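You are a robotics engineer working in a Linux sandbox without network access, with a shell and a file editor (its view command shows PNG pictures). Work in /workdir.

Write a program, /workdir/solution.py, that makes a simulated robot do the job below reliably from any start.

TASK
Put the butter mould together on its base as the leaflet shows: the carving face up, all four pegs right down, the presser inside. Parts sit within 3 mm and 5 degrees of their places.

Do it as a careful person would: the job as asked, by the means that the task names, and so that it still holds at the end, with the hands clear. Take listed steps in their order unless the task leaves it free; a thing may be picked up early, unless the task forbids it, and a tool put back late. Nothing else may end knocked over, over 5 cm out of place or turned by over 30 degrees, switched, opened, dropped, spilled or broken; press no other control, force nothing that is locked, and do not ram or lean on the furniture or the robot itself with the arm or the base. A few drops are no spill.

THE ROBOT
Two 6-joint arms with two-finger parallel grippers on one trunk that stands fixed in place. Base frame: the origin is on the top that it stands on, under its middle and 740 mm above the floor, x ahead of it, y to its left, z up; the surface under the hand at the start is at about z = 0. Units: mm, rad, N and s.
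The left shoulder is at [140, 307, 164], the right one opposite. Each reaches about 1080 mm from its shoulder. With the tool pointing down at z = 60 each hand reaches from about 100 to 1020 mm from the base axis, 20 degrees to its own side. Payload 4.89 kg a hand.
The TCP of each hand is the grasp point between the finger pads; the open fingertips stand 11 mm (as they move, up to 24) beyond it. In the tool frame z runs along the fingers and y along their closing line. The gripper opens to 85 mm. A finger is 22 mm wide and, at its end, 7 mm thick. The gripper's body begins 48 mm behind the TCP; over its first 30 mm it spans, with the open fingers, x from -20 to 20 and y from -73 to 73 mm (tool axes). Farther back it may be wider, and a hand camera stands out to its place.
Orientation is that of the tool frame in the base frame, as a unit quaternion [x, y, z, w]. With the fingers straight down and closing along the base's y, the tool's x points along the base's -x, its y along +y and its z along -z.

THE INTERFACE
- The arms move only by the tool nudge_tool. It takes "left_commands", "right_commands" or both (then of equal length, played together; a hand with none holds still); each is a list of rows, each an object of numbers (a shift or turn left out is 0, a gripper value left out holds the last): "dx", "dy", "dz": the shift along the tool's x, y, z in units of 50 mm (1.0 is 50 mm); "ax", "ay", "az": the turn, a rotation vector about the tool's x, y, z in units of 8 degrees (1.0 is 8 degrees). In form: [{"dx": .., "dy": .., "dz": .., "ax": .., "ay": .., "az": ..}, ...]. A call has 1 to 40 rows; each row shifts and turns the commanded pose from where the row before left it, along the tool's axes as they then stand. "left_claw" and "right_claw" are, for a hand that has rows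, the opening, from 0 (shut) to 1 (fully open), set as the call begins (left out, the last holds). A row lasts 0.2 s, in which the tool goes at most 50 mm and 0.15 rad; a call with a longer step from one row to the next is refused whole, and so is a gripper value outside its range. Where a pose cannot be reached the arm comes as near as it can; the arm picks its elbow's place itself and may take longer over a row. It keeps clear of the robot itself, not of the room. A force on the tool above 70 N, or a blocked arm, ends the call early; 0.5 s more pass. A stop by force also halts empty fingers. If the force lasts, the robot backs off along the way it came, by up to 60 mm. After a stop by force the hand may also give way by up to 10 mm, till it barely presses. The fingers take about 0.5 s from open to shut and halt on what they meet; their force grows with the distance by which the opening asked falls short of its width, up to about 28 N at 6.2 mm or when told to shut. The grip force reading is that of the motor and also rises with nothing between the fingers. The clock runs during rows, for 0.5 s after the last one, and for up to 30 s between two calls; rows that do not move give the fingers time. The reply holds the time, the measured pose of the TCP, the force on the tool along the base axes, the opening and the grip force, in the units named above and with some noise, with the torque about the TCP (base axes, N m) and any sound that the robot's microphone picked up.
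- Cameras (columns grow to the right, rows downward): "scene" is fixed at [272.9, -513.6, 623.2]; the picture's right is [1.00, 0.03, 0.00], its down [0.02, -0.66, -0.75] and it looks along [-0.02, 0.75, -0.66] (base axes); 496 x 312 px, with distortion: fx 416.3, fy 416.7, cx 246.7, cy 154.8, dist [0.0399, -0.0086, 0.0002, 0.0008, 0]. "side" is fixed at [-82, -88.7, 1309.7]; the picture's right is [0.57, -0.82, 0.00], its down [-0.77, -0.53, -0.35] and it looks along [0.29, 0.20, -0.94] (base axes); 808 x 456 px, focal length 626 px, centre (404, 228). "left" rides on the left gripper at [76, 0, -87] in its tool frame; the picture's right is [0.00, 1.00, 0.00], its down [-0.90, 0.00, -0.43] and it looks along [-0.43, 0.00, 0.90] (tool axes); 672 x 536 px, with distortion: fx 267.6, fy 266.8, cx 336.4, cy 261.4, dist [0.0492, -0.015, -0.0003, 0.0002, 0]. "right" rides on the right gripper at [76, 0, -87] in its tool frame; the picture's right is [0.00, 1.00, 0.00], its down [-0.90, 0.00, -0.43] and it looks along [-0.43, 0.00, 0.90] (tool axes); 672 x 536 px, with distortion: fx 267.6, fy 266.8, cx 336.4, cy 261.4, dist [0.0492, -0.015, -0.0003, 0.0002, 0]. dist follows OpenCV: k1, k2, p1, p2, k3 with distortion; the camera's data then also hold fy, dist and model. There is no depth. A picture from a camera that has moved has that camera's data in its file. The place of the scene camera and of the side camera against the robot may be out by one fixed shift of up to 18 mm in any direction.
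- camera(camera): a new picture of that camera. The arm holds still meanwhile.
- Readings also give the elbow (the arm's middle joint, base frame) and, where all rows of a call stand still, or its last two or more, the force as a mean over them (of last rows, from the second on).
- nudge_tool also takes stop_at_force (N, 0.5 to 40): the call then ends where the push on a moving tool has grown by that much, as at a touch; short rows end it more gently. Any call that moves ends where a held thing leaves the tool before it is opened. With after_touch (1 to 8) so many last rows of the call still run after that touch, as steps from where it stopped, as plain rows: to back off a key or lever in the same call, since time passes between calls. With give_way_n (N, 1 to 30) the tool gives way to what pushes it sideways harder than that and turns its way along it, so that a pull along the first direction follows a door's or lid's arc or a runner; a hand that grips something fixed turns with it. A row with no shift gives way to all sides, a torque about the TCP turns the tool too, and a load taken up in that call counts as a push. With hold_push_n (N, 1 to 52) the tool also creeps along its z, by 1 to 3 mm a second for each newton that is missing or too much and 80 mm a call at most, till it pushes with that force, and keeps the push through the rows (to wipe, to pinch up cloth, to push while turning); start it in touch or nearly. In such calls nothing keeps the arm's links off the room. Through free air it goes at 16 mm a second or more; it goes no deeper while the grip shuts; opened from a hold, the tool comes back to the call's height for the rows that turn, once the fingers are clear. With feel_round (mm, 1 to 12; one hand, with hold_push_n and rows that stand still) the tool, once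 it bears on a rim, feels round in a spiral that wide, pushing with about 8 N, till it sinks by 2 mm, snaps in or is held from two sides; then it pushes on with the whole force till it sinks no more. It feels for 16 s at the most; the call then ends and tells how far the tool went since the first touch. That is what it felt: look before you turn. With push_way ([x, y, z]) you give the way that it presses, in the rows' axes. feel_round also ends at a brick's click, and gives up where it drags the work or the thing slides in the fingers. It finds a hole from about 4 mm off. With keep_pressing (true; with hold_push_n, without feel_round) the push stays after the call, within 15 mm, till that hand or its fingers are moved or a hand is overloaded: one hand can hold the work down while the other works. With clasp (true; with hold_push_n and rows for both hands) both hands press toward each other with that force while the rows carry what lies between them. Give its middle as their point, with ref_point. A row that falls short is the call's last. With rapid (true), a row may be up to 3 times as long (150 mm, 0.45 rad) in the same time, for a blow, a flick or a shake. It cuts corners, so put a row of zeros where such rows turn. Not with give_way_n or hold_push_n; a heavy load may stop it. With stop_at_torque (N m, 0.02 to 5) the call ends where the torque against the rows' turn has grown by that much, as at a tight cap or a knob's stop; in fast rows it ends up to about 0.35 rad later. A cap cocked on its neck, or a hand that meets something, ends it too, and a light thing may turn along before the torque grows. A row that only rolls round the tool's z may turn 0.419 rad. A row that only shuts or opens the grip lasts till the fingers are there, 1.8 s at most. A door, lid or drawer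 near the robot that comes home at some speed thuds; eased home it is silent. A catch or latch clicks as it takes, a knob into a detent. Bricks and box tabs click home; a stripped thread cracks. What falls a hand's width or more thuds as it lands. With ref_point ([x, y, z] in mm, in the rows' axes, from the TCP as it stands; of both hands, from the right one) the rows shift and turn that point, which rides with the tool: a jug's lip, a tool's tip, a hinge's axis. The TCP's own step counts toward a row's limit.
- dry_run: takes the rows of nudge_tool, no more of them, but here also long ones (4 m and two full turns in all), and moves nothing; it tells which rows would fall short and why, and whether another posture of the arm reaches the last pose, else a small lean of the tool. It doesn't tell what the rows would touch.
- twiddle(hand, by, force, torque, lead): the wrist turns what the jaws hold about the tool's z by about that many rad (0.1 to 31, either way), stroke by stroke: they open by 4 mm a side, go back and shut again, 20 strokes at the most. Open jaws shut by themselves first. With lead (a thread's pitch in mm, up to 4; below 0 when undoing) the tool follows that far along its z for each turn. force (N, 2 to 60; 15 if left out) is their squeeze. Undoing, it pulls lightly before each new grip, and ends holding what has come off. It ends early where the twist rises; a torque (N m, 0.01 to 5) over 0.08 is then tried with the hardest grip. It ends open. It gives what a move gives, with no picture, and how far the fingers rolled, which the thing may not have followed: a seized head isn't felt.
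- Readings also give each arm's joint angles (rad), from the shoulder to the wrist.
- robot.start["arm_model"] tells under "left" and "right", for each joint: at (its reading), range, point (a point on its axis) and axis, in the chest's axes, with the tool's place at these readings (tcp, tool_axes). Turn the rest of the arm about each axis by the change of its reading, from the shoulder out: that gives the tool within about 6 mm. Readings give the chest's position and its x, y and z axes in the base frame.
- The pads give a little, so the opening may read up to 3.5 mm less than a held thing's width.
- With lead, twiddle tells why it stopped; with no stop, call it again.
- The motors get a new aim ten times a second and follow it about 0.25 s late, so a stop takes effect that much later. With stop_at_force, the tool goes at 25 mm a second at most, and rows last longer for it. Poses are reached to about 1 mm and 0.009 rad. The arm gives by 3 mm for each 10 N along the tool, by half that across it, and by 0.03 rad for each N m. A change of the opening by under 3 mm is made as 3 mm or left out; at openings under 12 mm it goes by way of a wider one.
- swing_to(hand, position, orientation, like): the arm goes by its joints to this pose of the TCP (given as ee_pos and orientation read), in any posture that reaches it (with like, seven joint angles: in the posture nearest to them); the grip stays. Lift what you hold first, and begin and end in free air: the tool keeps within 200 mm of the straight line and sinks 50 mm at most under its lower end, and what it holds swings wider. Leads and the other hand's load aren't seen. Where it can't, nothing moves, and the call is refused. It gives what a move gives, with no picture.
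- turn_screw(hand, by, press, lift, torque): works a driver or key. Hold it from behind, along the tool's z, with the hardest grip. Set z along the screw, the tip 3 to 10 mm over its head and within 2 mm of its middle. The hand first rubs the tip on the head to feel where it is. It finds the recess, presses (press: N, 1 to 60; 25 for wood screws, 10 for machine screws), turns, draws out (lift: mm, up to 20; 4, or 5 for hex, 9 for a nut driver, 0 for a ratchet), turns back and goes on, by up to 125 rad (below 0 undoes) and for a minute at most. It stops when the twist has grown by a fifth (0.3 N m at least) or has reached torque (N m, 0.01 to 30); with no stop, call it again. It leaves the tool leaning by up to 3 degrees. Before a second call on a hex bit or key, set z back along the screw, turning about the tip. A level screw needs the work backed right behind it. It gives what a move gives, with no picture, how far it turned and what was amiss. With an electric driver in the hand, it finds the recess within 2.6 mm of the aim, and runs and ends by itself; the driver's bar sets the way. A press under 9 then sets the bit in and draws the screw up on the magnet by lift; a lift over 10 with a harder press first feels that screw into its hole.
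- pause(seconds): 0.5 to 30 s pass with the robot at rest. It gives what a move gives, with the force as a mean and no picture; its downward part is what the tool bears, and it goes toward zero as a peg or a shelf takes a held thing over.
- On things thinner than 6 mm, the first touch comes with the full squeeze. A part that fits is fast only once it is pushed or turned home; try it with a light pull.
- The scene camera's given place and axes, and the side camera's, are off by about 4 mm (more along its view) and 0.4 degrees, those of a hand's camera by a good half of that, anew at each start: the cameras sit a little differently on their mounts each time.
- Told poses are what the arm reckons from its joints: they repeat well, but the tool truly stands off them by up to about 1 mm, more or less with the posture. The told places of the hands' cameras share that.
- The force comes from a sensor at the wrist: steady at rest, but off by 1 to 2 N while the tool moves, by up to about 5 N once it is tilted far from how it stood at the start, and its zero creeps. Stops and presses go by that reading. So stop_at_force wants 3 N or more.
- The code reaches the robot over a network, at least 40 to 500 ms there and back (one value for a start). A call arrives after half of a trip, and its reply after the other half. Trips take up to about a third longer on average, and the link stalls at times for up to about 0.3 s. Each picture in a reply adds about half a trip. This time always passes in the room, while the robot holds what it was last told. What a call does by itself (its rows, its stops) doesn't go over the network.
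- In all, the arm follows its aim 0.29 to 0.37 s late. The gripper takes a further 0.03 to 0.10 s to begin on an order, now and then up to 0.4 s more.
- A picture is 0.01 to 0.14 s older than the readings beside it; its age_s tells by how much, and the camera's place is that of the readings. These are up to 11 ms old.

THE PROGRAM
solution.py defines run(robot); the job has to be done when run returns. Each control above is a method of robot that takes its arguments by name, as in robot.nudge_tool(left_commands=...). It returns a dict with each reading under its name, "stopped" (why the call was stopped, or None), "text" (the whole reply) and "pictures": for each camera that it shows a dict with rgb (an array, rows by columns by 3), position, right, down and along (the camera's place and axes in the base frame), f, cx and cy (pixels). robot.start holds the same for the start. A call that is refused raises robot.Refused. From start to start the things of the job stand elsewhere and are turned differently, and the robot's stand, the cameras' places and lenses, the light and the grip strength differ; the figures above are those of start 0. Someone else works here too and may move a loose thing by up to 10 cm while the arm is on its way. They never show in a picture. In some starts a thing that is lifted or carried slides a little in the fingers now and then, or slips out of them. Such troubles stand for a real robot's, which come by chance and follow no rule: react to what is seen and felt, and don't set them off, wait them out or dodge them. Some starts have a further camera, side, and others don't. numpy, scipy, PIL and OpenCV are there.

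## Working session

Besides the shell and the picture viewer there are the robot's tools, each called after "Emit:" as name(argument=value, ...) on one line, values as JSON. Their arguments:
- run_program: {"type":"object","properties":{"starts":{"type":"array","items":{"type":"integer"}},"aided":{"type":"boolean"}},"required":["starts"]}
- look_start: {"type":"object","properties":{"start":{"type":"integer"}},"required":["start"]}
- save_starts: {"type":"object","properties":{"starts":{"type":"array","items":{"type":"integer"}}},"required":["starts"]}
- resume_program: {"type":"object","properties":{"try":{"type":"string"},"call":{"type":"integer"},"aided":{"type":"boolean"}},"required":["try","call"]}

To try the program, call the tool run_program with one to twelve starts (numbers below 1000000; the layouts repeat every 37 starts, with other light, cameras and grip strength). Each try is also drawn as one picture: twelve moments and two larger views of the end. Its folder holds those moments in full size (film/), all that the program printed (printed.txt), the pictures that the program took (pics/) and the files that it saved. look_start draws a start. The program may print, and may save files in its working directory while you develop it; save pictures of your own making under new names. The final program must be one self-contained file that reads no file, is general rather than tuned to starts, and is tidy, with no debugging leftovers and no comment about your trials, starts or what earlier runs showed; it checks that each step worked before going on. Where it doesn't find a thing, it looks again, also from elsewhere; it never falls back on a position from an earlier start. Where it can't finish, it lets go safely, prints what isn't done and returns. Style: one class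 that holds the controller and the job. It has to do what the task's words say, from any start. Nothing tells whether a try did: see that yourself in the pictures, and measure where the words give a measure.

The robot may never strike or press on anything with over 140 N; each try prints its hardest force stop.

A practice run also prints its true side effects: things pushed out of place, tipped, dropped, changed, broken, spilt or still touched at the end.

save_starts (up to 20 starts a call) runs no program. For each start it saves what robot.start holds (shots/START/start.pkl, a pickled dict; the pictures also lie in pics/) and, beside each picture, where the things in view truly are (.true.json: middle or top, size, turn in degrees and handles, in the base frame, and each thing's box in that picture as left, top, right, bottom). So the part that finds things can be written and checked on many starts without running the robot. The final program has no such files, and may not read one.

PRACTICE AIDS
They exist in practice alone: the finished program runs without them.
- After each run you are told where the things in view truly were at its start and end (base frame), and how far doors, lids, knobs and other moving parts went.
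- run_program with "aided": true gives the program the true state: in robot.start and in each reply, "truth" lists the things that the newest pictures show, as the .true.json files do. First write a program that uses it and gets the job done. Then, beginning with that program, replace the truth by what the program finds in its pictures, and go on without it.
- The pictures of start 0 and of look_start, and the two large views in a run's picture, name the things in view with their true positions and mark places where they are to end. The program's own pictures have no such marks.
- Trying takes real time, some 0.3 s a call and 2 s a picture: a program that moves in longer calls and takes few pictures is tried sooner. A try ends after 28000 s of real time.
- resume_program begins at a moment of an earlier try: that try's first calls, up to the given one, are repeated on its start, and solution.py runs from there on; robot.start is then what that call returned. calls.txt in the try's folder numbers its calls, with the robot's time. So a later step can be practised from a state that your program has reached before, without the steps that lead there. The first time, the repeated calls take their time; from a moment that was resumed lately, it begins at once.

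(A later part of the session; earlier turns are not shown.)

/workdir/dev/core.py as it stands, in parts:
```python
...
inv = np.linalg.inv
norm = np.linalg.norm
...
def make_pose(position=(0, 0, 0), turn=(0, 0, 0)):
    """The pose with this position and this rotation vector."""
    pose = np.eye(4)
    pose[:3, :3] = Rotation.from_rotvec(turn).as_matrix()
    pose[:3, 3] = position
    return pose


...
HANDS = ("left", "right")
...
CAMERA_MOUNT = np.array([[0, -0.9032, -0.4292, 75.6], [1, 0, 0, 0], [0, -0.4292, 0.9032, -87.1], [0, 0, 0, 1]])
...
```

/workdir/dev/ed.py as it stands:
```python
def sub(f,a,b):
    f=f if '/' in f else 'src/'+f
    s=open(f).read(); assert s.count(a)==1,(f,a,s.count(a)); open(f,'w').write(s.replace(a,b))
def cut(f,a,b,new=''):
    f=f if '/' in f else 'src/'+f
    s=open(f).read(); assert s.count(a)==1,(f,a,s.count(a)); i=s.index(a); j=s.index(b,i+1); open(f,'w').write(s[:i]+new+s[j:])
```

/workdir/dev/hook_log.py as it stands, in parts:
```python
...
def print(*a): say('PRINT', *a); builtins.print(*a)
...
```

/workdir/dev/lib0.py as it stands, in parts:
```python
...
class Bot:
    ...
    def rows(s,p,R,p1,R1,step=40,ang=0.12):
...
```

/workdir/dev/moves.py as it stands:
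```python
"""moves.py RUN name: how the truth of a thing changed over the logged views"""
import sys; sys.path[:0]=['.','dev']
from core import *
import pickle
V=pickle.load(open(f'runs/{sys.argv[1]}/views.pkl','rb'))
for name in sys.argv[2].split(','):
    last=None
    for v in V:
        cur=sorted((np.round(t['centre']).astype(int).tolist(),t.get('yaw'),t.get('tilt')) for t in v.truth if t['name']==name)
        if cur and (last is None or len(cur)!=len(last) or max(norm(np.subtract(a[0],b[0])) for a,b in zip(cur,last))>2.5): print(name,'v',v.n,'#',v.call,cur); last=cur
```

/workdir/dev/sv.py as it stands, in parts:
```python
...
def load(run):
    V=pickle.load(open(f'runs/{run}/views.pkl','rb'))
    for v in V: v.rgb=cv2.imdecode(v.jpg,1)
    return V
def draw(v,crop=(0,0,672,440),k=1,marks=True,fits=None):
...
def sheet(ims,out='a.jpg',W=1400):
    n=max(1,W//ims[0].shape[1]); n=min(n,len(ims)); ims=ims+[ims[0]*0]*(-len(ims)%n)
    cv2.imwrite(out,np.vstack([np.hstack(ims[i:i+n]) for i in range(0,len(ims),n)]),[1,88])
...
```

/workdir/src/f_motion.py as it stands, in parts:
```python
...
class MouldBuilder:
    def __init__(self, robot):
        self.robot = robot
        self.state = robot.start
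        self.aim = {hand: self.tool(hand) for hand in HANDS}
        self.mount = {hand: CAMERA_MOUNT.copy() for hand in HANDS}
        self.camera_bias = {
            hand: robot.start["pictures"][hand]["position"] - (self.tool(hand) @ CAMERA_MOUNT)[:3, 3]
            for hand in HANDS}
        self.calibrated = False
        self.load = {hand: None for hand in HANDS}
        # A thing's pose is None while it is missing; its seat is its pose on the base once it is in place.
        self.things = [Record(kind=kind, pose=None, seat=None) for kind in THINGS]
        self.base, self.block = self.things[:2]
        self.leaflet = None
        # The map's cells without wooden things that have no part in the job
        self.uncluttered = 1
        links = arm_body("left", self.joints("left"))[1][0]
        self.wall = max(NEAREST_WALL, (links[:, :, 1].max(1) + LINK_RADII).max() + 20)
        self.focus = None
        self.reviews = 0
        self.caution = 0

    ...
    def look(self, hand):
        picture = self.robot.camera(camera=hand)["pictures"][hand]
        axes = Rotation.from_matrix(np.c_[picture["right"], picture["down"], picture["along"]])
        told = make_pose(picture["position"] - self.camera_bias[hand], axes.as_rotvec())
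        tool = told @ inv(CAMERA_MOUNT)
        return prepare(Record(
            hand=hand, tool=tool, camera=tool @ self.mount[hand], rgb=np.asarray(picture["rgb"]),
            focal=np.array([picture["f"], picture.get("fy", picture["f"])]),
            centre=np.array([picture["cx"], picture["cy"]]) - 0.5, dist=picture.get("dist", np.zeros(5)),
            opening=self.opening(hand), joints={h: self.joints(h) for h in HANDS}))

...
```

```bash
cd /workdir && cat > dev/t53.py <<'E'
import sys; sys.path[:0]=['.','dev']
from core import *
import json,glob,re,pickle,os
np.set_printoptions(suppress=True, precision=1, linewidth=200)
seen=set()
for d in sorted(glob.glob('runs/0[2-9]*_start*'),reverse=True):
    run=d[5:]; s=run.split('start')[1]
    if s in seen or not os.path.exists(d+'/stocks.pkl'): continue
    try: S=pickle.load(open(d+'/stocks.pkl','rb'))
    except Exception: continue
    if len(S)<2: continue
    seen.add(s)
    log=open(f'runs/{run}/log.txt').read().split('\n')
    last={}; rows=[]
    for l in log:
        m=re.match(r'  #(\d+) t\S+ ([lr]) rows.*? pos \[(.*?)\]',l)
        if m: last[m[2]]=np.array(m[3].split(),float); last[m[2]+'s']='force' in l
        m=re.match(r'  #(\d+) look v(\d+)',l)
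        if m: rows.append((int(m[2]),dict(last)))
    pics=sorted(p for p in glob.glob(f'runs/{run}/pics/*.json') if '/000_' not in p)
    if len(pics)!=len(rows): print(run,'mismatch',len(pics),len(rows)); continue
    out=run[4:]
    for H in HANDS:
        A=[];b=[];st=[]
        for (n,last),p in zip(rows,pics):
            j=json.load(open(p)); h=p.split('_')[-1][0]
            if h!=H[0]: continue
            R=np.c_[j['right'],j['down'],j['along']]@CAMERA_MOUNT[:3,:3].T
            b.append(np.array(j['position'])-last[h]-R@CAMERA_MOUNT[:3,3]); A.append(np.c_[R,np.eye(3)]); st.append(last[h+'s'])
        A=np.vstack(A); b=np.hstack(b); x=np.linalg.solve(A.T@A+0.02*np.eye(6),A.T@b); r=norm((b-A@x).reshape(-1,3),axis=1)
        m=S[-1].mount[H][:3,3]-CAMERA_MOUNT[:3,3]
        out+=f' | {H[0]} tool{x[:3]} base{x[3:]} rms{np.sqrt((r**2).mean()):.2f} max{r.max():.1f} fit{m}'
    print(out)
E
python dev/t53.py | head -70
```

```text
start110 | l tool[-0.  -0.   0.3] base[ 0.2 -0.7  0.8] rms0.26 max0.6 fit[-0.6  1.  -0.9] | r tool[ 0.  -0.   0.3] base[-0.8  0.  -1.4] rms0.27 max0.4 fit[-3.2  0.6  2.9]
start109 | l tool[ 0. -0.  0.] base[-0.5  0.3  0.4] rms0.28 max0.5 fit[ 0.  -0.2 -0.7] | r tool[ 0.  -0.   0.1] base[ 0.6  0.3 -1.3] rms0.27 max0.5 fit[-0.5 -2.   0.5]
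start108 | l tool[-0.  -0.1  0.5] base[ 0.6 -0.   0.9] rms0.29 max0.6 fit[-2.  -1.5  6.1] | r tool[ 0.  -0.   0.6] base[-0.2 -0.6 -0.8] rms0.27 max0.5 fit[ 2.3 -0.5  2.8]
start107 | l tool[-0.   0.1  0.2] base[-0.8  0.3  0.7] rms0.27 max0.5 fit[ 1.9  1.  -3.5] | r tool[-1.8  0.1  3.7] base[ 0.4  0.9 -1.8] rms0.29 max0.5 fit[ 4.4  0.5 -8.3]
start106 | l tool[-0.  -0.1  0.5] base[ 0.6 -0.4  0.9] rms0.28 max0.5 fit[-1.   0.  -2.1] | r tool[-0.  -0.1  0.2] base[-0.3 -0.6 -1.1] rms0.23 max0.3 fit[ 0.1  0.4 -2.4]
start105 | l tool[-0.   0.1 -0.1] base[-0.6 -0.3  0.2] rms0.30 max0.5 fit[ 0.5  1.3 -0.6] | r tool[-0.1  0.1  0.5] base[-0.6  0.7 -0.8] rms0.29 max0.5 fit[-0.7 -0.9  0.7]
start104 | l tool[-0.  -0.1  0. ] base[0.2 0.7 0.5] rms0.28 max0.6 fit[ 1.7  0.1 -3.4] | r tool[-0.1 -0.1  0.2] base[ 0.8 -0.4 -1.5] rms0.27 max0.7 fit[ 0.4  0.2 -4.6]
start102 | l tool[-0.   0.1 -0.4] base[-0.3 -0.3  0. ] rms0.28 max0.5 fit[ 2.2 -1.1 -1.9] | r tool[0.  0.1 0.2] base[-0.4  0.6 -1. ] rms0.25 max0.5 fit[-1.1 -0.5  2.8]
start45 | l tool[-0.   0.   0.2] base[-0.1  0.6  0.6] rms0.26 max0.5 fit[-1.1  1.8 -0.6] | r tool[0.  0.1 0.5] base[ 0.8  0.  -0.8] rms0.23 max0.3 fit[ 1.7 -2.  -1.2]
start44 | l tool[0.  0.  0.1] base[-0.3 -0.5  0.6] rms0.27 max0.6 fit[ 0.2 -0.1 -0.5] | r tool[0.  0.1 0.4] base[-0.5  0.5 -1. ] rms0.26 max0.4 fit[-1.2  0.3 -2.4]
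start103 | l tool[0.  0.  0.2] base[-0.7 -0.1  0.6] rms0.27 max0.5 fit[-1.4 -2.2  0.4] | r tool[ 0.   0.1 -0. ] base[-0.1  0.7 -1.4] rms0.27 max0.5 fit[1.6 0.6 0.4]
start101 | l tool[ 0.  -0.1  0.3] base[-0.3  0.6  0.7] rms0.26 max0.5 fit[-1.4  1.3 -1.4] | r tool[-0.1 -0.1  0.4] base[ 0.8  0.2 -1. ] rms0.21 max0.3 fit[ 0.6  0.8 -0.5]
start100 | l tool[-0.  -0.  -0.3] base[-0.5  0.   0.2] rms0.30 max0.5 fit[0.4 0.7 0.5] | r tool[ 0. -0.  0.] base[ 0.2  0.8 -1.4] rms0.29 max0.6 fit[-2.8  0.4  0.7]
start47 | l tool[-0.  0.  0.] base[-0.6 -0.1  0.4] rms0.26 max0.5 fit[0.1 2.1 2.1] | r tool[-0. -0. -0.] base[-0.1  0.6 -1.2] rms0.29 max0.6 fit[-1.3  0.1  1.2]
start46 | l tool[-0.   0.1 -0.1] base[-0.2  0.6  0.3] rms0.31 max0.6 fit[-2.2  0.3  2.5] | r tool[-0.   0.   0.2] base[ 0.6  0.3 -0.9] rms0.27 max0.6 fit[ 0.1  0.7 -2.5]
start43 | l tool[ 0.   0.  -0.3] base[-0.6 -0.5  0.2] rms0.23 max0.5 fit[0.7 1.  2.4] | r tool[-0.   0.   0.1] base[-0.4  0.7 -1.4] rms0.27 max0.5 fit[ 2.3  0.5 -2.5]
start42 | l tool[-0.  -0.  -0.4] base[ 0.3 -0.6  0.1] rms0.27 max0.5 fit[-0.3  1.6 -1.7] | r tool[-0.  -0.   0.7] base[-0.7 -0.2 -0.8] rms0.26 max0.6 fit[-1.4 -0.5 -1.2]
start41 | l tool[-0.  -0.  -0.1] base[-0.5  0.3  0.4] rms0.28 max0.6 fit[ 1.   0.7 -2.6] | r tool[-0.1  0.1 -0.2] base[ 0.6  0.6 -1.7] rms0.29 max0.5 fit[-0.2 -0.3 -1.1]
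start40 | l tool[-0.  -0.1 -0. ] base[-0.3  0.6  0.4] rms0.29 max0.7 fit[ 4.2  1.2 -4.3] | r tool[ 0.  -0.  -0.1] base[ 0.8  0.3 -1.6] rms0.28 max0.5 fit[ 2.7 -2.6 -3.1]
start39 | l tool[-0.   0.1  0. ] base[0.  0.5 0.4] rms0.26 max0.5 fit[ 1.2 -2.4 -0.6] | r tool[-0. -0. -0.] base[ 0.5 -0.2 -1.2] rms0.30 max0.4 fit[ 0.1  0.5 -2.7]
start38 | l tool[-0.  -0.1  0.1] base[0.6 0.1 0.5] rms0.26 max0.4 fit[-0.9 -1.3  0.2] | r tool[ 0.  -0.1 -0.2] base[ 0.1 -0.6 -1.4] rms0.27 max0.5 fit[-0.4  1.5 -0.1]
start37 | l tool[-0.   0.  -0.1] base[ 0.6 -0.4  0.3] rms0.24 max0.4 fit[1.7 0.3 2.5] | r tool[-0.1 -0.  -0. ] base[-0.5 -0.5 -1.4] rms0.30 max0.6 fit[-0.1 -0.2  0.2]
start35 | l tool[-0.   0.   0.1] base[-0.5  0.3  0.6] rms0.30 max0.5 fit[-1.4 -2.2  3. ] | r tool[0.  0.  0.6] base[ 0.7  0.6 -1. ] rms0.24 max0.4 fit[ 2.4  0.1 -0.3]
start34 | l tool[ 0.  -0.1  0.1] base[-0.3  0.4  0.5] rms0.25 max0.4 fit[ 0.2 -0.4  0.3] | r tool[ 0.  -0.1  0.1] base[ 0.7  0.1 -1.3] rms0.28 max0.5 fit[ 0.6 -3.8  0.1]
start24 | l tool[-0. -0.  0.] base[0.  0.8 0.5] rms0.28 max0.6 fit[ 2.1 -0.7 -4.5] | r tool[-0.  -0.   0.1] base[ 0.9  0.  -1.4] rms0.29 max0.5 fit[0.1 0.8 0.5]
start32 | l tool[-0.   0.  -0.1] base[ 0.7 -0.1  0.4] rms0.27 max0.5 fit[-0.9  1.  -1.3] | r tool[-0.   0.  -0.2] base[-0.  -0.9 -1.6] rms0.27 max0.6 fit[ 0.1 -0.  -3.6]
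start29 | l tool[-0.   0.  -0.1] base[-0.7 -0.1  0.5] rms0.26 max0.4 fit[ 0.8 -0.9  1.4] | r tool[ 0.  -0.   0.2] base[ 0.2  0.9 -1.7] rms0.29 max0.6 fit[-0.3 -1.3  1.1]
start28 | l tool[ 0.  -0.   0.2] base[-0.4 -0.5  0.5] rms0.29 max0.6 fit[-0.3 -2.4  1.2] | r tool[0.  0.1 0. ] base[-0.5  0.4 -1.3] rms0.28 max0.5 fit[ 1.9  1.2 -2.1]
start19 | l tool[ 0.   0.1 -0.2] base[0.6 0.2 0.2] rms0.28 max0.6 fit[ 0.2  1.6 -4.8] | r tool[-0.   0.1  0. ] base[ 0.1 -0.7 -1.4] rms0.27 max0.6 fit[ 1.2 -0.7 -1. ]
start18 | l tool[ 0.  -0.   0.2] base[0.1 0.7 0.6] rms0.28 max0.7 fit[-2.4 -0.1 -1.5] | r tool[-0.   0.   0.2] base[ 0.7 -0.4 -1.4] rms0.27 max0.5 fit[-0.1  4.1 -3.7]
start16 | l tool[0.  0.  0.1] base[ 0.6 -0.2  0.6] rms0.28 max0.5 fit[-0.1 -0.  -1. ] | r tool[ 0.1 -0.   0.8] base[-0.3 -0.4 -0.5] rms0.24 max0.4 fit[1.2 0.9 2.8]
start9 | l tool[0.  0.  0.1] base[ 0.7 -0.3  0.5] rms0.26 max0.4 fit[-2.4 -1.7  5.1] | r tool[-0.1  0.1 -0.1] base[-0.2 -0.7 -1.4] rms0.25 max0.4 fit[-1.3  0.3  0.2]
start8 | l tool[-0.  -0.1 -0.3] base[-0.3 -0.4  0.2] rms0.29 max0.5 fit[0.8 0.9 2.8] | r tool[-0.  -0.1 -0.2] base[-0.7  0.5 -1.5] rms0.28 max0.5 fit[-1.2  0.5 -0.3]
start6 | l tool[-0.  -0.   0.2] base[0.7 0.5 0.7] rms0.27 max0.5 fit[ 0.1 -0.5 -0.5] | r tool[-0.  -0.   0.3] base[ 0.4 -0.7 -1.5] rms0.28 max0.5 fit[ 1.6 -0.3  1.7]
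start5 | l tool[-0.  -0.1  0.3] base[-0.5 -0.6  0.9] rms0.22 max0.4 fit[ 3.  -1.6 -2.2] | r tool[ 0.  -0.1 -0.3] base[-0.6  0.7 -2. ] rms0.24 max0.5 fit[ 0.3  0.1 -3.4]
start4 | l tool[-0.  0. -0.] base[-0.6  0.6  0.5] rms0.29 max0.6 fit[-0.8 -1.5 -0.1] | r tool[0. 0. 0.] base[ 0.7  0.8 -1.8] rms0.29 max0.6 fit[ 0.5  0.  -0.1]
start3 | l tool[-0.   0.  -0.4] base[-0.2  0.8  0.1] rms0.27 max0.6 fit[-0.   1.5 -0. ] | r tool[-0.   0.   0.4] base[ 0.9  0.3 -1.3] rms0.28 max0.5 fit[ 2.3  2.5 -1.2]
start10 | l tool[-0.  -0.   0.2] base[-0.6  0.1  0.6] rms0.25 max0.6 fit[ 0.7 -0.6 -2.5] | r tool[ 0.1  0.  -0.1] base[ 0.4  0.5 -1.4] rms0.25 max0.4 fit[ 1.1 -2.3  0.4]
start1 | l tool[-0.1  0.1 -0. ] base[-0.7  0.3  0.5] rms0.27 max0.4 fit[-0.7 -1.3  2.7] | r tool[-0.   0.1 -0.1] base[ 0.4  0.7 -1.8] rms0.25 max0.4 fit[ 1.   0.7 -2.2]
start2 | l tool[-0.  -0.1  0.1] base[-0.  -0.6  0.5] rms0.30 max0.6 fit[-1.7  1.   3.9] | r tool[-0.  -0.1  0.4] base[-0.8  0.2 -1. ] rms0.23 max0.4 fit[ 0.7  0.8 -0.5]
start7 | l tool[ 0.  -0.1  0.2] base[-0.4  0.4  0.6] rms0.26 max0.5 fit[ 0.7  0.5 -1.4] | r tool[ 0. -0. -0.] base[ 0.6  0.2 -1.4] rms0.27 max0.6 fit[-1.1 -1.9  4.6]
start27 | l tool[ 0.1 -0.1  0.1] base[ 0.5 -0.6  0.7] rms0.27 max0.7 fit[-2.7  0.1 -1.2] | r tool[-0.1  0.   0.4] base[-0.7 -0.6 -1.6] rms0.28 max0.5 fit[-0.2 -2.6 -4.2]
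start23 | l tool[-0.   0.2 -0.2] base[0.4 0.7 0.3] rms0.26 max0.5 fit[-0.3 -2.4 -0.4] | r tool[-0.   0.1 -0. ] base[ 0.8 -0.6 -1.7] rms0.26 max0.5 fit[ 1.2  0.9 -0. ]
start22 | l tool[-0.  -0.  -0.3] base[-0.2 -0.9  0.2] rms0.28 max0.5 fit[-0.8 -0.4 -1.4] | r tool[-0.   0.1  0.4] base[-0.8  0.1 -1.5] rms0.29 max0.9 fit[-1.4 -1.7  1.9]
start15 | l tool[-0.   0.1 -0.1] base[ 0.7 -0.2  0.3] rms0.28 max0.6 fit[ 0.3  0.5 -0.6] | r tool[-0.   0.1 -0. ] base[-0.2 -0.6 -1.5] rms0.26 max0.5 fit[-0.7  0.8  2.6]
```

```bash
cd /workdir && python - <<'E'
import sys; sys.path[:0]=['dev']
from ed import *
sub('src/f_motion.py','''        self.camera_bias = {
            hand: robot.start["pictures"][hand]["position"] - (self.tool(hand) @ CAMERA_MOUNT)[:3, 3]
            for hand in HANDS}
''','')
sub('src/f_motion.py','''        axes = Rotation.from_matrix(np.c_[picture["right"], picture["down"], picture["along"]])
        told = make_pose(picture["position"] - self.camera_bias[hand], axes.as_rotvec())
        tool = told @ inv(CAMERA_MOUNT)
''','''        # The camera's axes tell how the tool is turned more finely than the readings do.
        axes = np.c_[picture["right"], picture["down"], picture["along"]] @ CAMERA_MOUNT[:3, :3].T
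        tool = make_pose(self.state[hand + "_ee_pos"], Rotation.from_matrix(axes).as_rotvec())
''')
E
grep -n "SIGHT\|PRINT\|^PUT\|^TAKE\|TRACE\|RIVAL" runs/038_start104/log.txt | sed -n '/^6[5-9][0-9]\|^7[0-9][0-9]/,$p' | head -70 | cut -c1-150
```

```text
651:TAKE left peg w15 c0.0 tilt0
668:PUT left
676:    SIGHT peg h 111.0 [ -2.3    1.86 111.04   0.35   0.64  -0.24]
683:    SIGHT peg h 81.8 [-1.84  0.16 81.78 -0.18  0.34 -0.33]
691:    SIGHT peg h 64.2 [ 0.26  0.7  64.16  0.08 -0.02  0.15]
699:    SIGHT peg h 63.8 [-0.43 -0.74 63.81 -0.43  0.17 -0.34]
707:    SIGHT peg h 63.6 [-1.27 -0.13 63.61 -0.1   0.25  0.15]
712:    RIVAL peg a0.80->0.86 n79 [ 0.09 -0.    0.47 -0.02 -0.04  0.  ]
716:    SIGHT peg h 64.3 [-0.31  0.35 64.3   0.19  0.26 -0.28]
724:    SIGHT peg h 64.1 [-1.4   0.94 64.07  0.1   0.35  0.3 ]
731:    TRACE peg a0.14->0.84 n147 [ 51.24  -0.47  -1.02  -0.26 -37.86  -0.02]
732:PRINT the peg has turned in the fingers
740:    TRACE peg a0.37->0.37 n172 [ 0.  0.  0.  0.  0. -0.]
745:    RIVAL peg a0.40->0.46 n181 [-0.76  0.14 -0.85  0.04  0.06 -0.02]
746:    TRACE peg a0.46->0.46 n181 [ 0. -0.  0.  0.  0.  0.]
753:    TRACE peg a0.38->0.38 n159 [ 0.  0.  0.  0.  0. -0.]
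758:    TRACE peg a0.45->0.45 n178 [ 0. -0.  0. -0. -0. -0.]
763:    TRACE peg a0.48->0.48 n181 [ 0.  0.  0.  0. -0. -0.]
768:    TRACE peg a0.46->0.46 n176 [-0. -0.  0. -0.  0. -0.]
790:PUT left
798:    SIGHT peg h 109.0 [ -1.16   0.52 109.01  -0.05   0.18   0.15]
802:    TRACE peg a0.48->0.48 n179 [-0.  0.  0. -0. -0. -0.]
806:    SIGHT peg h 80.1 [-0.19  0.21 80.14 -0.06  0.25  0.22]
811:    TRACE peg a0.40->0.40 n139 [ 0.  0.  0.  0. -0.  0.]
815:    SIGHT peg h 44.6 [-2.2   0.66 44.56 -0.03  0.34 -0.29]
820:    TRACE peg a0.38->0.38 n141 [ 0.  0.  0.  0. -0. -0.]
824:    SIGHT peg h 44.5 [ 0.19 -1.36 44.55 -0.   -0.06  0.23]
829:    TRACE peg a0.39->0.39 n139 [-0.  0.  0. -0.  0.  0.]
833:    SIGHT peg h 44.4 [ 0.72  0.73 44.39  0.05  0.01  0.28]
838:    TRACE peg a0.39->0.39 n140 [-0.  0.  0.  0. -0. -0.]
842:    SIGHT peg h 44.3 [-1.31  0.21 44.29  0.02 -0.04 -0.28]
847:    TRACE peg a0.35->0.85 n90 [ 21.64   0.12  22.76   0.06 -13.84  -0.09]
851:    SIGHT peg h 67.2 [ 22.91  -0.93  67.16   0.05 -13.81   0.11]
861:    SIGHT peg h 66.9 [ 0.44  0.87 66.86 -0.08  0.03 -0.45]
868:    RIVAL peg a0.56->0.49 n40 [-0.03  0.01  3.45  0.    0.02 -0.  ]
869:    TRACE peg a0.49->0.49 n40 [-0.  0.  0. -0. -0. -0.]
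871:PRINT the base isn't where it was
879:    RIVAL peg a0.66->0.81 n95 [-10.4   -0.02  -9.01   0.02  -0.18  -0.01]
884:    RIVAL peg a0.82->0.77 n150 [-1.08  0.02 -0.74 -0.04  0.1  -0.05]
890:    RIVAL peg a0.79->0.79 n167 [-0.04  0.   -0.11 -0.02 -0.   -0.03]
899:    RIVAL peg a0.78->0.77 n171 [ 0.01 -0.01 -0.12 -0.02 -0.03 -0.01]
904:    RIVAL peg a0.79->0.77 n169 [ 0.09 -0.   -0.05 -0.01 -0.03 -0.01]
926:PUT left
934:    SIGHT peg h 123.3 [ 11.97   1.14 123.28  -0.03 -14.01  -0.37]
938:    RIVAL peg a0.36->0.78 n18 [ 0.05 -0.13  4.92 -0.02 -0.    0.04]
942:    SIGHT peg h 85.2 [ 1.02 -0.08 85.19 -0.14 -0.32  0.01]
947:    TRACE peg a0.38->0.38 n29 [ 0.  0.  0. -0. -0.  0.]
951:    SIGHT peg h 65.8 [ 1.28 -0.52 65.83 -0.19  0.3  -0.07]
956:    RIVAL peg a0.40->0.55 n28 [ 0.1  -0.17  2.4  -0.07 -0.05  0.04]
960:    SIGHT peg h 68.4 [ 0.06  1.21 68.39  0.28 -0.03 -0.09]
965:    TRACE peg a0.39->0.39 n26 [ 0. -0. -0.  0.  0.  0.]
969:    SIGHT peg h 68.4 [-0.52 -1.4  68.39 -0.19  0.28 -0.  ]
974:PRINT the peg has turned in the fingers
982:    RIVAL peg a0.61->0.73 n153 [-2.75 -0.1  -2.04 -0.    0.09  0.05]
1023:    RIVAL peg a0.94->0.95 n414 [-0.59 -0.15  0.09 -0.11  0.44  0.  ]
1027:PUT left
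1035:    SIGHT peg h 107.8 [ -0.88  -0.76 107.76  -0.27  -0.33  -0.04]
1039:    RIVAL peg a0.79->0.76 n180 [ 0.05  0.1  -5.16  0.03 -0.02 -0.03]
1043:    SIGHT peg h 75.1 [-0.05 -0.25 75.08 -0.28  0.05 -0.18]
1050:    RIVAL peg a0.48->0.83 n81 [ 0.12 -0.04  5.06  0.   -0.06  0.02]
1053:    SIGHT peg h 14.5 [-2.16  0.37 14.49 -0.34  0.09 -0.06]
1061:    SIGHT peg h 14.5 [ 1.44 -0.49 14.51  0.19  0.35 -0.05]
1069:    SIGHT peg h 14.4 [-0.33  2.28 14.39  0.11 -0.07 -0.04]
1077:    SIGHT peg h 14.6 [-2.16 -0.68 14.55  0.11  0.43 -0.04]
1085:    SIGHT peg h 14.5 [ 1.44  0.48 14.46 -0.24  0.3  -0.06]
1093:    SIGHT peg h 14.3 [-1.86  1.   14.31 -0.28 -0.22 -0.05]
1101:    SIGHT peg h 14.4 [-0.5  -1.33 14.38  0.14  0.26 -0.22]
1109:    SIGHT peg h 14.4 [ 0.77  1.75 14.44  0.07 -0.13 -0.1 ]
1113:PRINT the peg doesn't go into its place
1180:PRINT the peg had to be put down
```

```bash
cd /workdir && sed -n 668,732p runs/038_start104/log.txt | cut -c1-170
```

```text
PUT left
TRAVEL left
  #272 t590.8 l rows16  pos [207.9 153.  216.1] F [0.1 0.  0.3] w 14.8 g 22 
  #273 look v79
    fit v79 peg a0.64 n99 at [208.7  152.44 122.72] step [-0.57  0.4  -0.05  0.23  0.38  0.  ]
    fit v79 base a0.88 n150 at [275.79 128.78  -0.36] step [ 0.42  0.22  0.33 -0.01  0.01  0.05]
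    fit v79 base a0.85 n158 at [275.74 128.82  -0.18] step [-0.04  0.05  0.17 -0.01  0.    0.01]
    fit v79 side board a0.92 n56 at [268.12 165.59  21.64] step [-0.67 -0.37 -0.07  0.02 -0.05 -0.04]
    SIGHT peg h 111.0 [ -2.3    1.86 111.04   0.35   0.64  -0.24]
  #274 t592.9 l rows4  pos [207.9 154.1 186.9] F [-0.8  0.7  0.6] w 14.8 g 22 
  #275 look v80
    fit v80 peg a0.88 n100 at [207.88 154.51  93.44] step [-0.28 -0.   -0.08  0.02  0.2  -0.  ]
    fit v80 base a0.92 n158 at [275.42 129.17  -0.35] step [-0.29  0.46  0.01 -0.01 -0.03  0.09]
    fit v80 base a0.93 n145 at [275.45 129.19  -0.3 ] step [ 0.04  0.01  0.05 -0.01 -0.01 -0.01]
    fit v80 side board a0.92 n58 at [268.1  166.08  21.68] step [-0.24 -0.34 -0.03  0.03 -0.02 -0.04]
    SIGHT peg h 81.8 [-1.84  0.16 81.78 -0.18  0.34 -0.33]
  #276 t595.2 l rows5 {'stop_at': 5.0} pos [205.7 154.  175. ] F [-1.   0.3  0.9] w 14.8 g 22 
  #277 t597.0 l rows11 {'stop_at': 5.0} pos [207.1 153.9 169.6] F [0.4 0.1 1.3] w 14.8 g 22 in row 5 (left hand): the force on the tool changed by as much
  #278 look v81
    fit v81 peg a0.88 n79 at [206.83 153.94  76.  ] step [-0.16 -0.29  0.08 -0.15  0.07 -0.  ]
    fit v81 base a0.82 n116 at [275.63 129.31  -0.2 ] step [ 0.23  0.09  0.15 -0.01  0.05  0.02]
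    fit v81 base a0.83 n121 at [275.59 129.34  -0.17] step [-0.03  0.04  0.03 -0.01  0.03  0.02]
    fit v81 side board a0.92 n57 at [268.9  166.09  21.89] step [ 0.32 -0.58  0.04  0.04  0.03 -0.28]
    SIGHT peg h 64.2 [ 0.26  0.7  64.16  0.08 -0.02  0.15]
  #279 t599.3 l rows5 {'stop_at': 5.0} pos [206.6 154.5 173.4] F [-0.2  0.3  0.1] w 14.8 g 22 
  #280 t601.0 l rows11 {'stop_at': 5.0} pos [206.7 154.5 169. ] F [0.1 0.9 1.8] w 14.8 g 22 in row 5 (left hand): the force on the tool changed by as much
  #281 look v82
    fit v82 peg a0.83 n78 at [206.83 155.27  75.82] step [-0.15 -0.1   0.08 -0.06  0.06 -0.  ]
    fit v82 base a0.82 n115 at [275.77 129.27  -0.07] step [ 0.13 -0.06  0.13 -0.01  0.03 -0.02]
    fit v82 base a0.83 n121 at [275.73 129.31  -0.01] step [-0.03  0.05  0.06 -0.01  0.02  0.01]
    fit v82 side board a0.91 n53 at [268.46 165.91  21.97] step [-0.3  -0.62 -0.    0.05 -0.02 -0.22]
    SIGHT peg h 63.8 [-0.43 -0.74 63.81 -0.43  0.17 -0.34]
  #282 t603.3 l rows5 {'stop_at': 5.0} pos [206.8 154.5 173.6] F [-0.8  0.4  0.4] w 14.8 g 22 
  #283 t605.0 l rows11 {'stop_at': 5.0} pos [207.1 154.5 168.6] F [-0.1 -0.1  0.8] w 14.8 g 21 in row 5 (left hand): the force on the tool changed by as much
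  #284 look v83
    fit v83 peg a0.81 n78 at [207.41 154.95  75.56] step [-0.17 -0.25  0.1  -0.13  0.07 -0.  ]
    fit v83 base a0.92 n129 at [275.55 129.43  -0.09] step [-0.18  0.2  -0.02 -0.01 -0.03  0.01]
    fit v83 base a0.91 n121 at [275.57 129.42  -0.08] step [ 0.02 -0.02  0.01 -0.01 -0.02 -0.01]
    fit v83 side board a0.90 n56 at [268.17 166.03  21.94] step [-0.37 -0.65 -0.01  0.04 -0.03 -0.21]
    SIGHT peg h 63.6 [-1.27 -0.13 63.61 -0.1   0.25  0.15]
  #285 t607.5 l rows6 {'stop_at': 5.0} pos [206.4 154.3 173.5] F [ 0.   0.3 -0.1] w 14.8 g 22 
  #286 t609.2 l rows11 {'stop_at': 5.0} pos [206.5 154.4 169.2] F [-0.1  1.1  1.3] w 14.8 g 22 in row 5 (left hand): the force on the tool changed by as much
  #287 look v84
    fit v84 peg a0.80 n77 at [206.8  154.2   75.72] step [-0.15 -0.13  0.09 -0.07  0.06 -0.  ]
    RIVAL peg a0.80->0.86 n79 [ 0.09 -0.    0.47 -0.02 -0.04  0.  ]
    fit v84 base a0.86 n127 at [275.44 129.24  -0.14] step [-0.15 -0.17 -0.06 -0.01 -0.    0.05]
    fit v84 base a0.85 n119 at [275.49 129.2   -0.14] step [ 0.04 -0.05  0.01 -0.01  0.02 -0.04]
    fit v84 side board a0.85 n56 at [268.3  165.9   21.87] step [-0.08 -0.64 -0.01  0.03 -0.   -0.24]
    SIGHT peg h 64.3 [-0.31  0.35 64.3   0.19  0.26 -0.28]
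  #288 t611.3 l rows4 {'stop_at': 5.0} pos [207.2 153.6 172.6] F [-0.6  0.2  0.4] w 14.8 g 22 
  #289 t612.9 l rows11 {'stop_at': 5.0} pos [207.5 153.8 168.2] F [0.4 0.5 1.7] w 14.8 g 22 in row 5 (left hand): the force on the tool changed by as much
  #290 look v85
    fit v85 peg a0.83 n79 at [208.1  153.71  76.02] step [-0.1  -0.06  0.07 -0.05  0.04 -0.  ]
    fit v85 base a0.83 n116 at [275.83 129.16  -0.08] step [ 0.37 -0.16  0.07 -0.01  0.01 -0.09]
    fit v85 base a0.84 n123 at [275.81 129.18  -0.07] step [-0.02  0.02  0.01 -0.01 -0.01  0.02]
    fit v85 side board a0.85 n61 at [268.5  165.85  21.9 ] step [-0.33 -0.58 -0.04  0.05 -0.02 -0.1 ]
    SIGHT peg h 64.1 [-1.4   0.94 64.07  0.1   0.35  0.3 ]
  #291 t615.2 l rows5 {'stop_at': 5.0} pos [206.6 154.7 173.6] F [-0.4  0.2 -0.1] w 14.8 g 21 
  #292 t618.3 l rows11 {'stop_at': 5.0} pos [205.5 154.7 148.6] F [-0.7  0.1  1.2] w 14.8 g 22 
  #293 t621.5 l rows12 {'stop_at': 5.0} pos [206.6 154.6 121.1] F [-1.3  0.3  0.7] w 14.8 g 22 
  #294 t623.9 l rows8 {'stop_at': 5.0} pos [205.5 154.1 108.2] F [-0.6  0.4  0.1] w 14.8 g 22 in row 8 (left hand): the force on the tool changed by as much
  #295 look v86
    fit v86 peg a0.14 n23 at [206.02 154.25  15.44] step [-0.    0.    0.01 -0.    0.   -0.  ]
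    TRACE peg a0.14->0.84 n147 [ 51.24  -0.47  -1.02  -0.26 -37.86  -0.02]
PRINT the peg has turned in the fingers
```

```bash
cd /workdir && python dev/sv.py 038_start104 80 81 83 85 86 -n -z 276,250,396,400,3.8; python dev/moves.py 038_start104 "side board" | tail -8;  python dev/moves.py 038_start104 "end board" | tail -5; python dev/moves.py 038_start104 "corner peg" | awk '$4>=78 && $4<=87' | cut -c1-250
```

```text
side board v 46 # 166 [([125, 136, 181], 106.0, 0), ([268, 167, 50], 11.0, 1)]
side board v 47 # 169 [([223, 26, 182], 166.0, 0), ([268, 167, 50], 11.0, 1)]
side board v 48 # 171 [([268, 167, 50], 11.0, 1), ([368, 56, 181], -134.0, 0)]
side board v 49 # 173 [([268, 167, 50], 11.0, 1), ([413, 196, 181], -74.0, 0)]
side board v 50 # 175 [([268, 167, 50], 11.0, 1), ([315, 306, 180], -14.0, 0)]
side board v 51 # 177 [([268, 167, 50], 11.0, 1), ([283, 91, 148], 11.0, 0)]
side board v 52 # 179 [([268, 167, 50], 11.0, 1), ([283, 92, 96], 11.0, 0)]
side board v 53 # 188 [([267, 166, 50], 11.0, 0), ([282, 92, 50], 11.0, 0)]
end board v 23 # 71 [([66, -93, 28], 106.0, 0), ([214, 116, 76], -79.0, 0)]
end board v 24 # 79 [([66, -93, 28], 106.0, 0), ([214, 117, 50], -79.0, 0)]
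end board v 29 # 97 [([213, 117, 50], -79.0, 0), ([337, 141, 147], 101.0, 0)]
end board v 30 # 99 [([213, 117, 50], -79.0, 0), ([337, 141, 75], 101.0, 0)]
end board v 31 # 107 [([213, 117, 50], -79.0, 0), ([336, 141, 50], 101.0, 0)]
corner peg v 79 # 273 [([207, 153, 163], 11.0, 0), ([220, 80, 53], -79.0, 0), ([330, 178, 53], 71.0, 0), ([343, 104, 53], 101.0, 1)]
corner peg v 80 # 275 [([207, 154, 134], 11.0, 0), ([220, 80, 53], -79.0, 0), ([330, 178, 53], 71.0, 0), ([343, 104, 53], 101.0, 1)]
corner peg v 81 # 278 [([204, 154, 117], 12.0, 3), ([220, 80, 53], -79.0, 0), ([329, 178, 53], 71.0, 0), ([343, 104, 53], 101.0, 1)]
corner peg v 86 # 295 [([181, 150, 69], 20.0, 52), ([220, 80, 53], -79.0, 0), ([330, 179, 53], 67.0, 0), ([343, 104, 53], 101.0, 0)]
corner peg v 87 # 298 [([220, 80, 53], -79.0, 0), ([241, 272, 171], 20.0, 51), ([330, 179, 53], 67.0, 0), ([343, 104, 53], 101.0, 0)]
```

View /workdir/a.jpg

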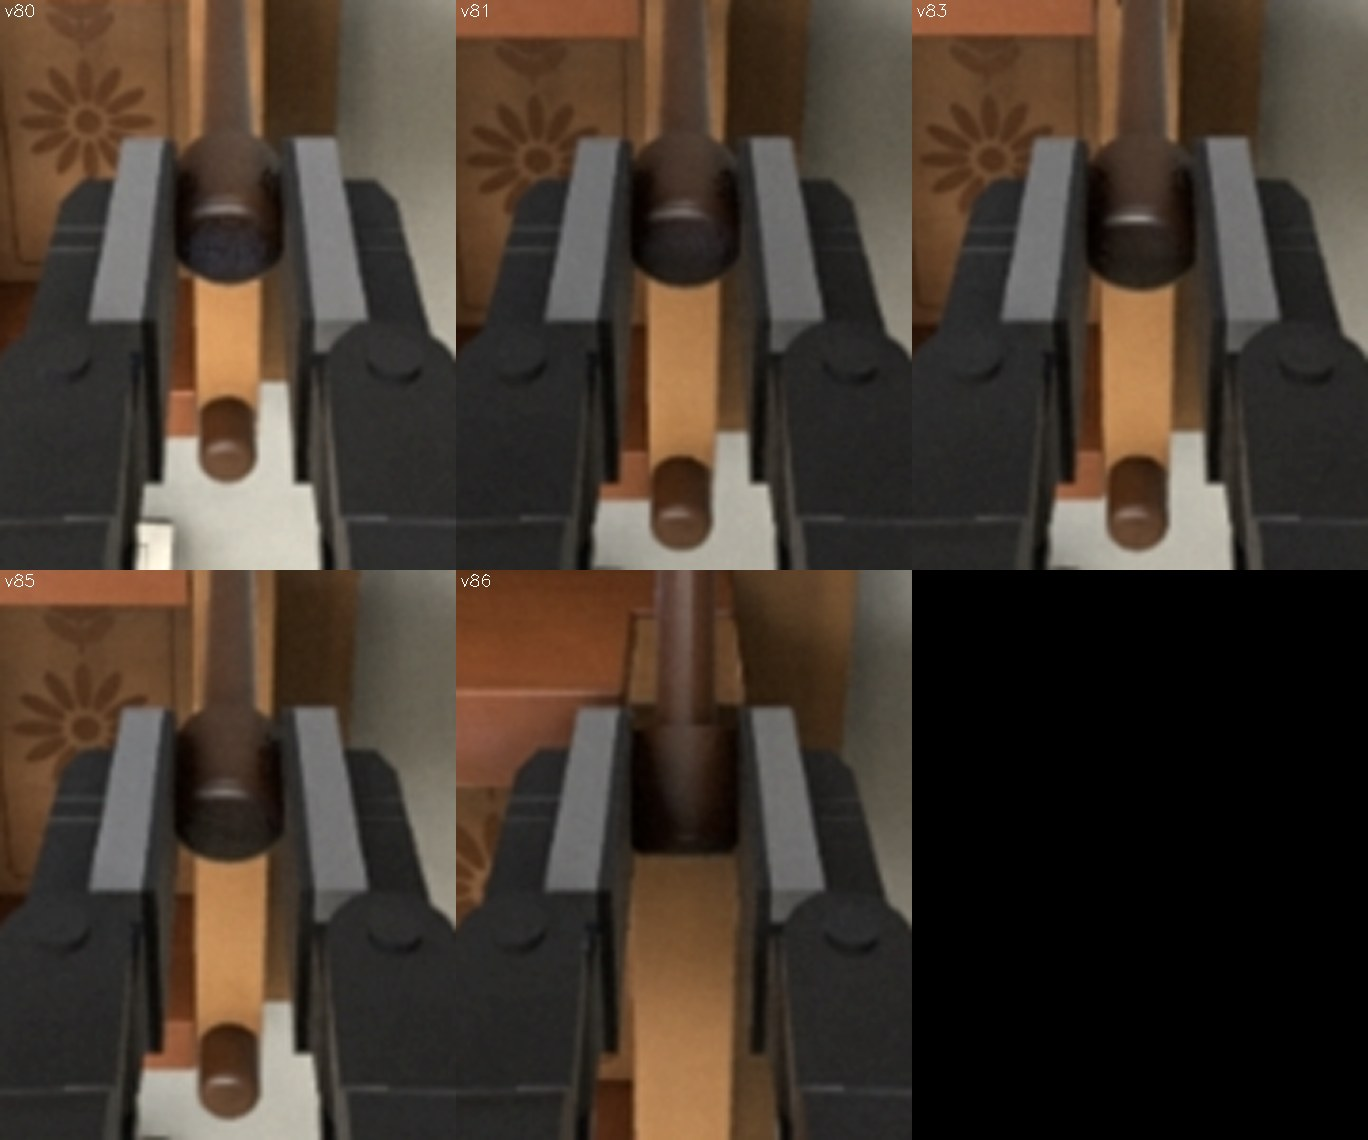

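```bash
cd /workdir && python dev/sv.py 038_start104 79 80 81 83 -n -z 306,170,366,290,5.6; cp a.jpg a1.jpg; python - <<'E'
import sys; sys.path[:0]=['.','dev']
from sv import *
V=load('038_start104')
sheet([draw(V[i],(306,170,366,290),5.6,True,V[i].fits[:1]) for i in (79,80,81,83)],'a2.jpg')
cv2.imwrite('a.jpg',np.vstack([cv2.imread('a1.jpg'),cv2.imread('a2.jpg')]))
E
```

```text
(no output)
```

View /workdir/a.jpg

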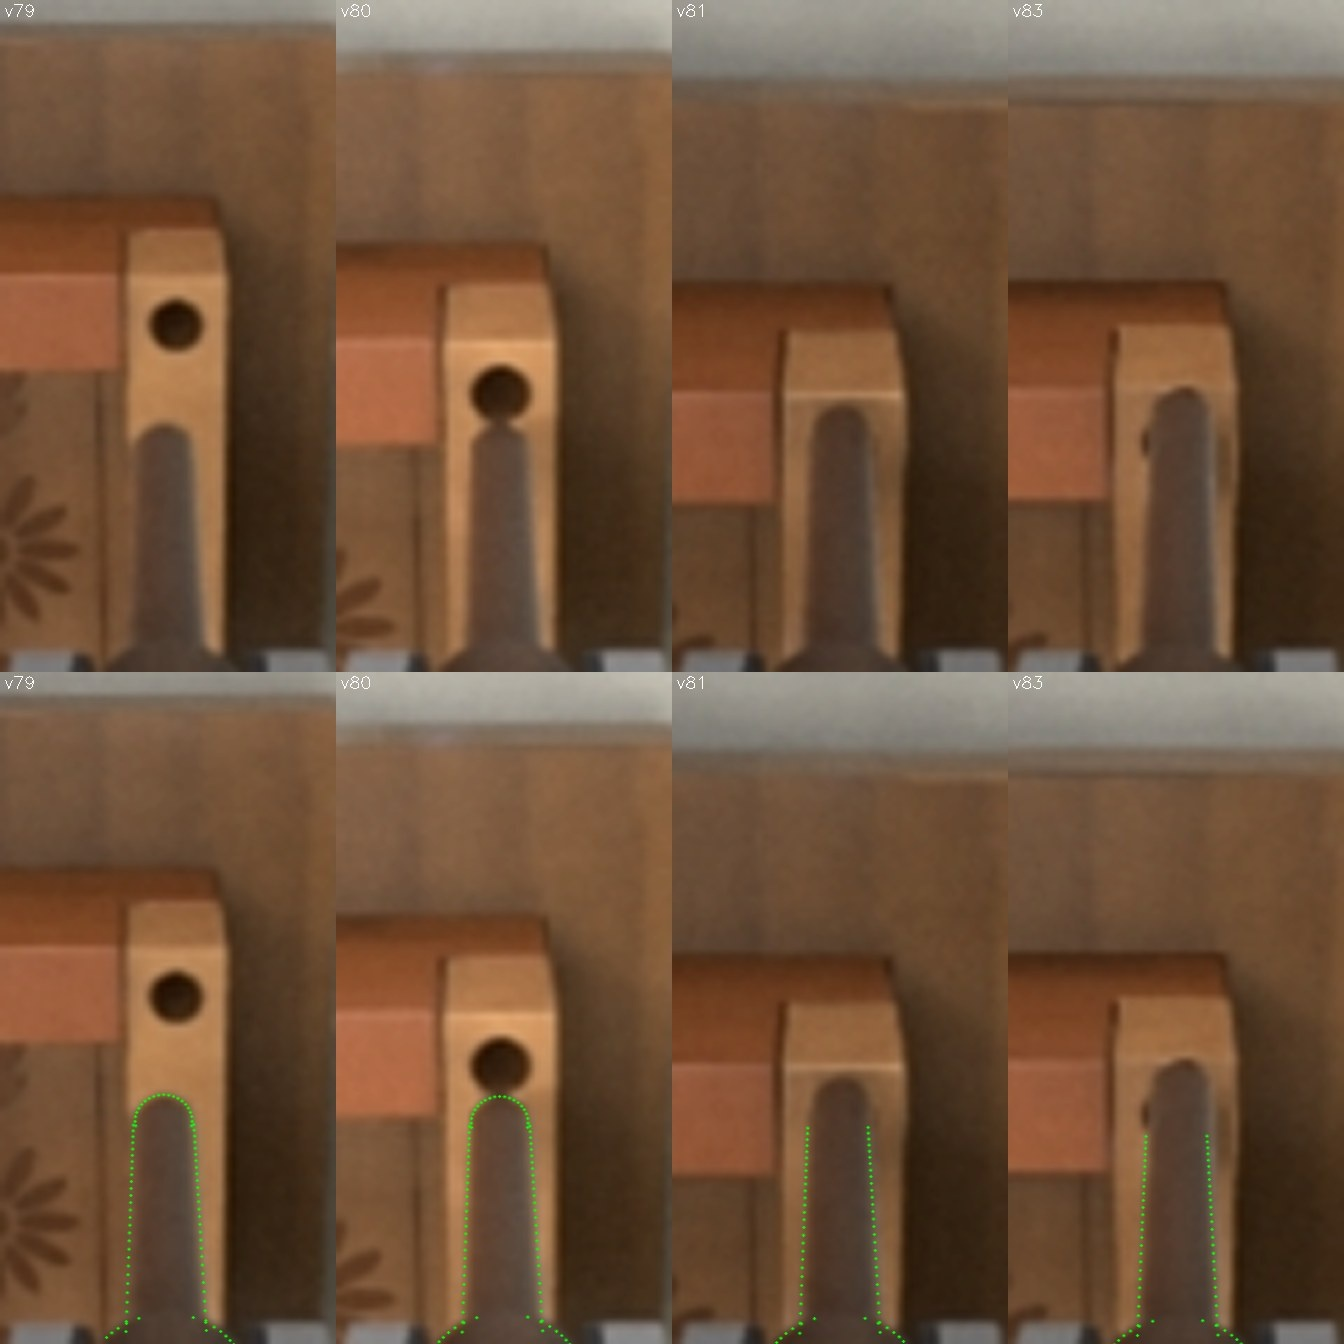

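```bash
cd /workdir && grep -n "^PUT\|^TAKE\|PRINT" runs/038_start109/log.txt | sed -n 1,16p; python dev/moves.py 038_start109 "end board" | cut -c1-200;  python dev/moves.py 038_start109 "side board" | head -24| cut -c1-200
```

```text
61:TAKE right plate w59 c19.0 tilt0
78:PUT right
85:PRINT the plate has turned in the fingers
143:TAKE right plate w59 c0.0 tilt0
159:PUT right
195:TAKE right end board w16 c0.0 tilt0
210:PUT right
252:TAKE left end board w16 c0.0 tilt0
270:PUT left
318:TAKE left side board w16 c2.0 tilt0
336:PUT left
446:PRINT the side board doesn't go into its place
509:TAKE left end board w59 c12.0 tilt45
527:PUT left
572:TAKE left side board w16 c2.0 tilt0
589:PRINT the side board slipped out of the left hand
end board v 0 # 6 [([119, -70, 28], 74.0, 0), ([419, -116, 28], -83.0, 0)]
end board v 34 # 102 [([246, 53, 147], 145.0, 1), ([419, -116, 28], -83.0, 0)]
end board v 35 # 104 [([246, 54, 76], 145.0, 1), ([419, -116, 28], -83.0, 0)]
end board v 36 # 112 [([245, 55, 50], 145.0, 0), ([419, -116, 28], -83.0, 0)]
end board v 41 # 131 [([246, 54, 50], 145.0, 0), ([318, 156, 149], -36.0, 0)]
end board v 42 # 133 [([246, 54, 50], 145.0, 0), ([317, 156, 77], -35.0, 0)]
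end board v 43 # 141 [([245, 54, 50], 145.0, 0), ([318, 156, 50], -35.0, 0)]
end board v 54 # 182 [([245, 54, 50], 145.0, 0), ([322, 160, 50], -36.0, 9)]
end board v 56 # 188 [([246, 54, 50], 145.0, 0), ([331, 173, 45], -36.0, 53)]
end board v 57 # 191 [([246, 54, 50], 145.0, 0), ([334, 176, 34], -38.0, 90)]
end board v 69 # 227 [([245, 54, 50], 145.0, 0), ([318, 155, 147], 145.0, 1)]
end board v 70 # 229 [([245, 54, 50], 145.0, 0), ([319, 156, 76], 145.0, 1)]
end board v 71 # 237 [([246, 54, 50], 144.0, 0), ([320, 156, 50], 145.0, 0)]
side board v 0 # 6 [([295, 318, 28], 99.0, 0), ([536, 277, 28], 10.0, 0)]
side board v 48 # 158 [([252, 128, 141], 55.0, 4), ([536, 277, 28], 10.0, 0)]
side board v 49 # 160 [([252, 128, 93], 55.0, 4), ([536, 277, 28], 10.0, 0)]
side board v 50 # 163 [([250, 129, 76], 55.0, 1), ([536, 277, 28], 10.0, 0)]
side board v 51 # 168 [([249, 127, 72], 55.0, 5), ([536, 277, 28], 10.0, 0)]
side board v 52 # 171 [([249, 129, 75], 55.0, 1), ([536, 277, 28], 10.0, 0)]
side board v 53 # 176 [([249, 128, 71], 55.0, 5), ([536, 277, 28], 10.0, 0)]
side board v 54 # 182 [([249, 129, 57], 55.0, 4), ([536, 277, 28], 10.0, 0)]
side board v 58 # 196 [([263, 252, 175], 12.0, 4), ([536, 277, 28], 10.0, 0)]
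side board v 59 # 198 [([146, 162, 175], 71.0, 4), ([536, 277, 28], 10.0, 0)]
side board v 60 # 201 [([164, 16, 172], 132.0, 6), ([536, 277, 28], 10.0, 0)]
side board v 61 # 203 [([300, -41, 170], -169.0, 7), ([536, 277, 28], 10.0, 0)]
side board v 62 # 205 [([418, 48, 169], -109.0, 7), ([536, 277, 28], 10.0, 0)]
side board v 63 # 207 [([399, 194, 170], -49.0, 7), ([536, 277, 28], 10.0, 0)]
side board v 64 # 209 [([178, -102, 130], -135.0, 11), ([536, 277, 28], 10.0, 0)]
side board v 65 # 214 [([181, -101, 28], -136.0, 0), ([536, 277, 28], 10.0, 0)]
side board v 85 # 279 [([313, 83, 148], -126.0, 0), ([536, 277, 28], 10.0, 0)]
side board v 86 # 281 [([313, 83, 97], -126.0, 0), ([536, 277, 28], 10.0, 0)]
side board v 87 # 290 [([313, 82, 50], -126.0, 0), ([536, 277, 28], 10.0, 0)]
side board v 92 # 306 [([252, 129, 142], 54.0, 4), ([313, 82, 50], -126.0, 0)]
side board v 93 # 308 [([251, 129, 93], 53.0, 4), ([313, 82, 50], -126.0, 0)]
side board v 94 # 316 [([252, 128, 51], 53.0, 1), ([313, 83, 50], -126.0, 0)]
```

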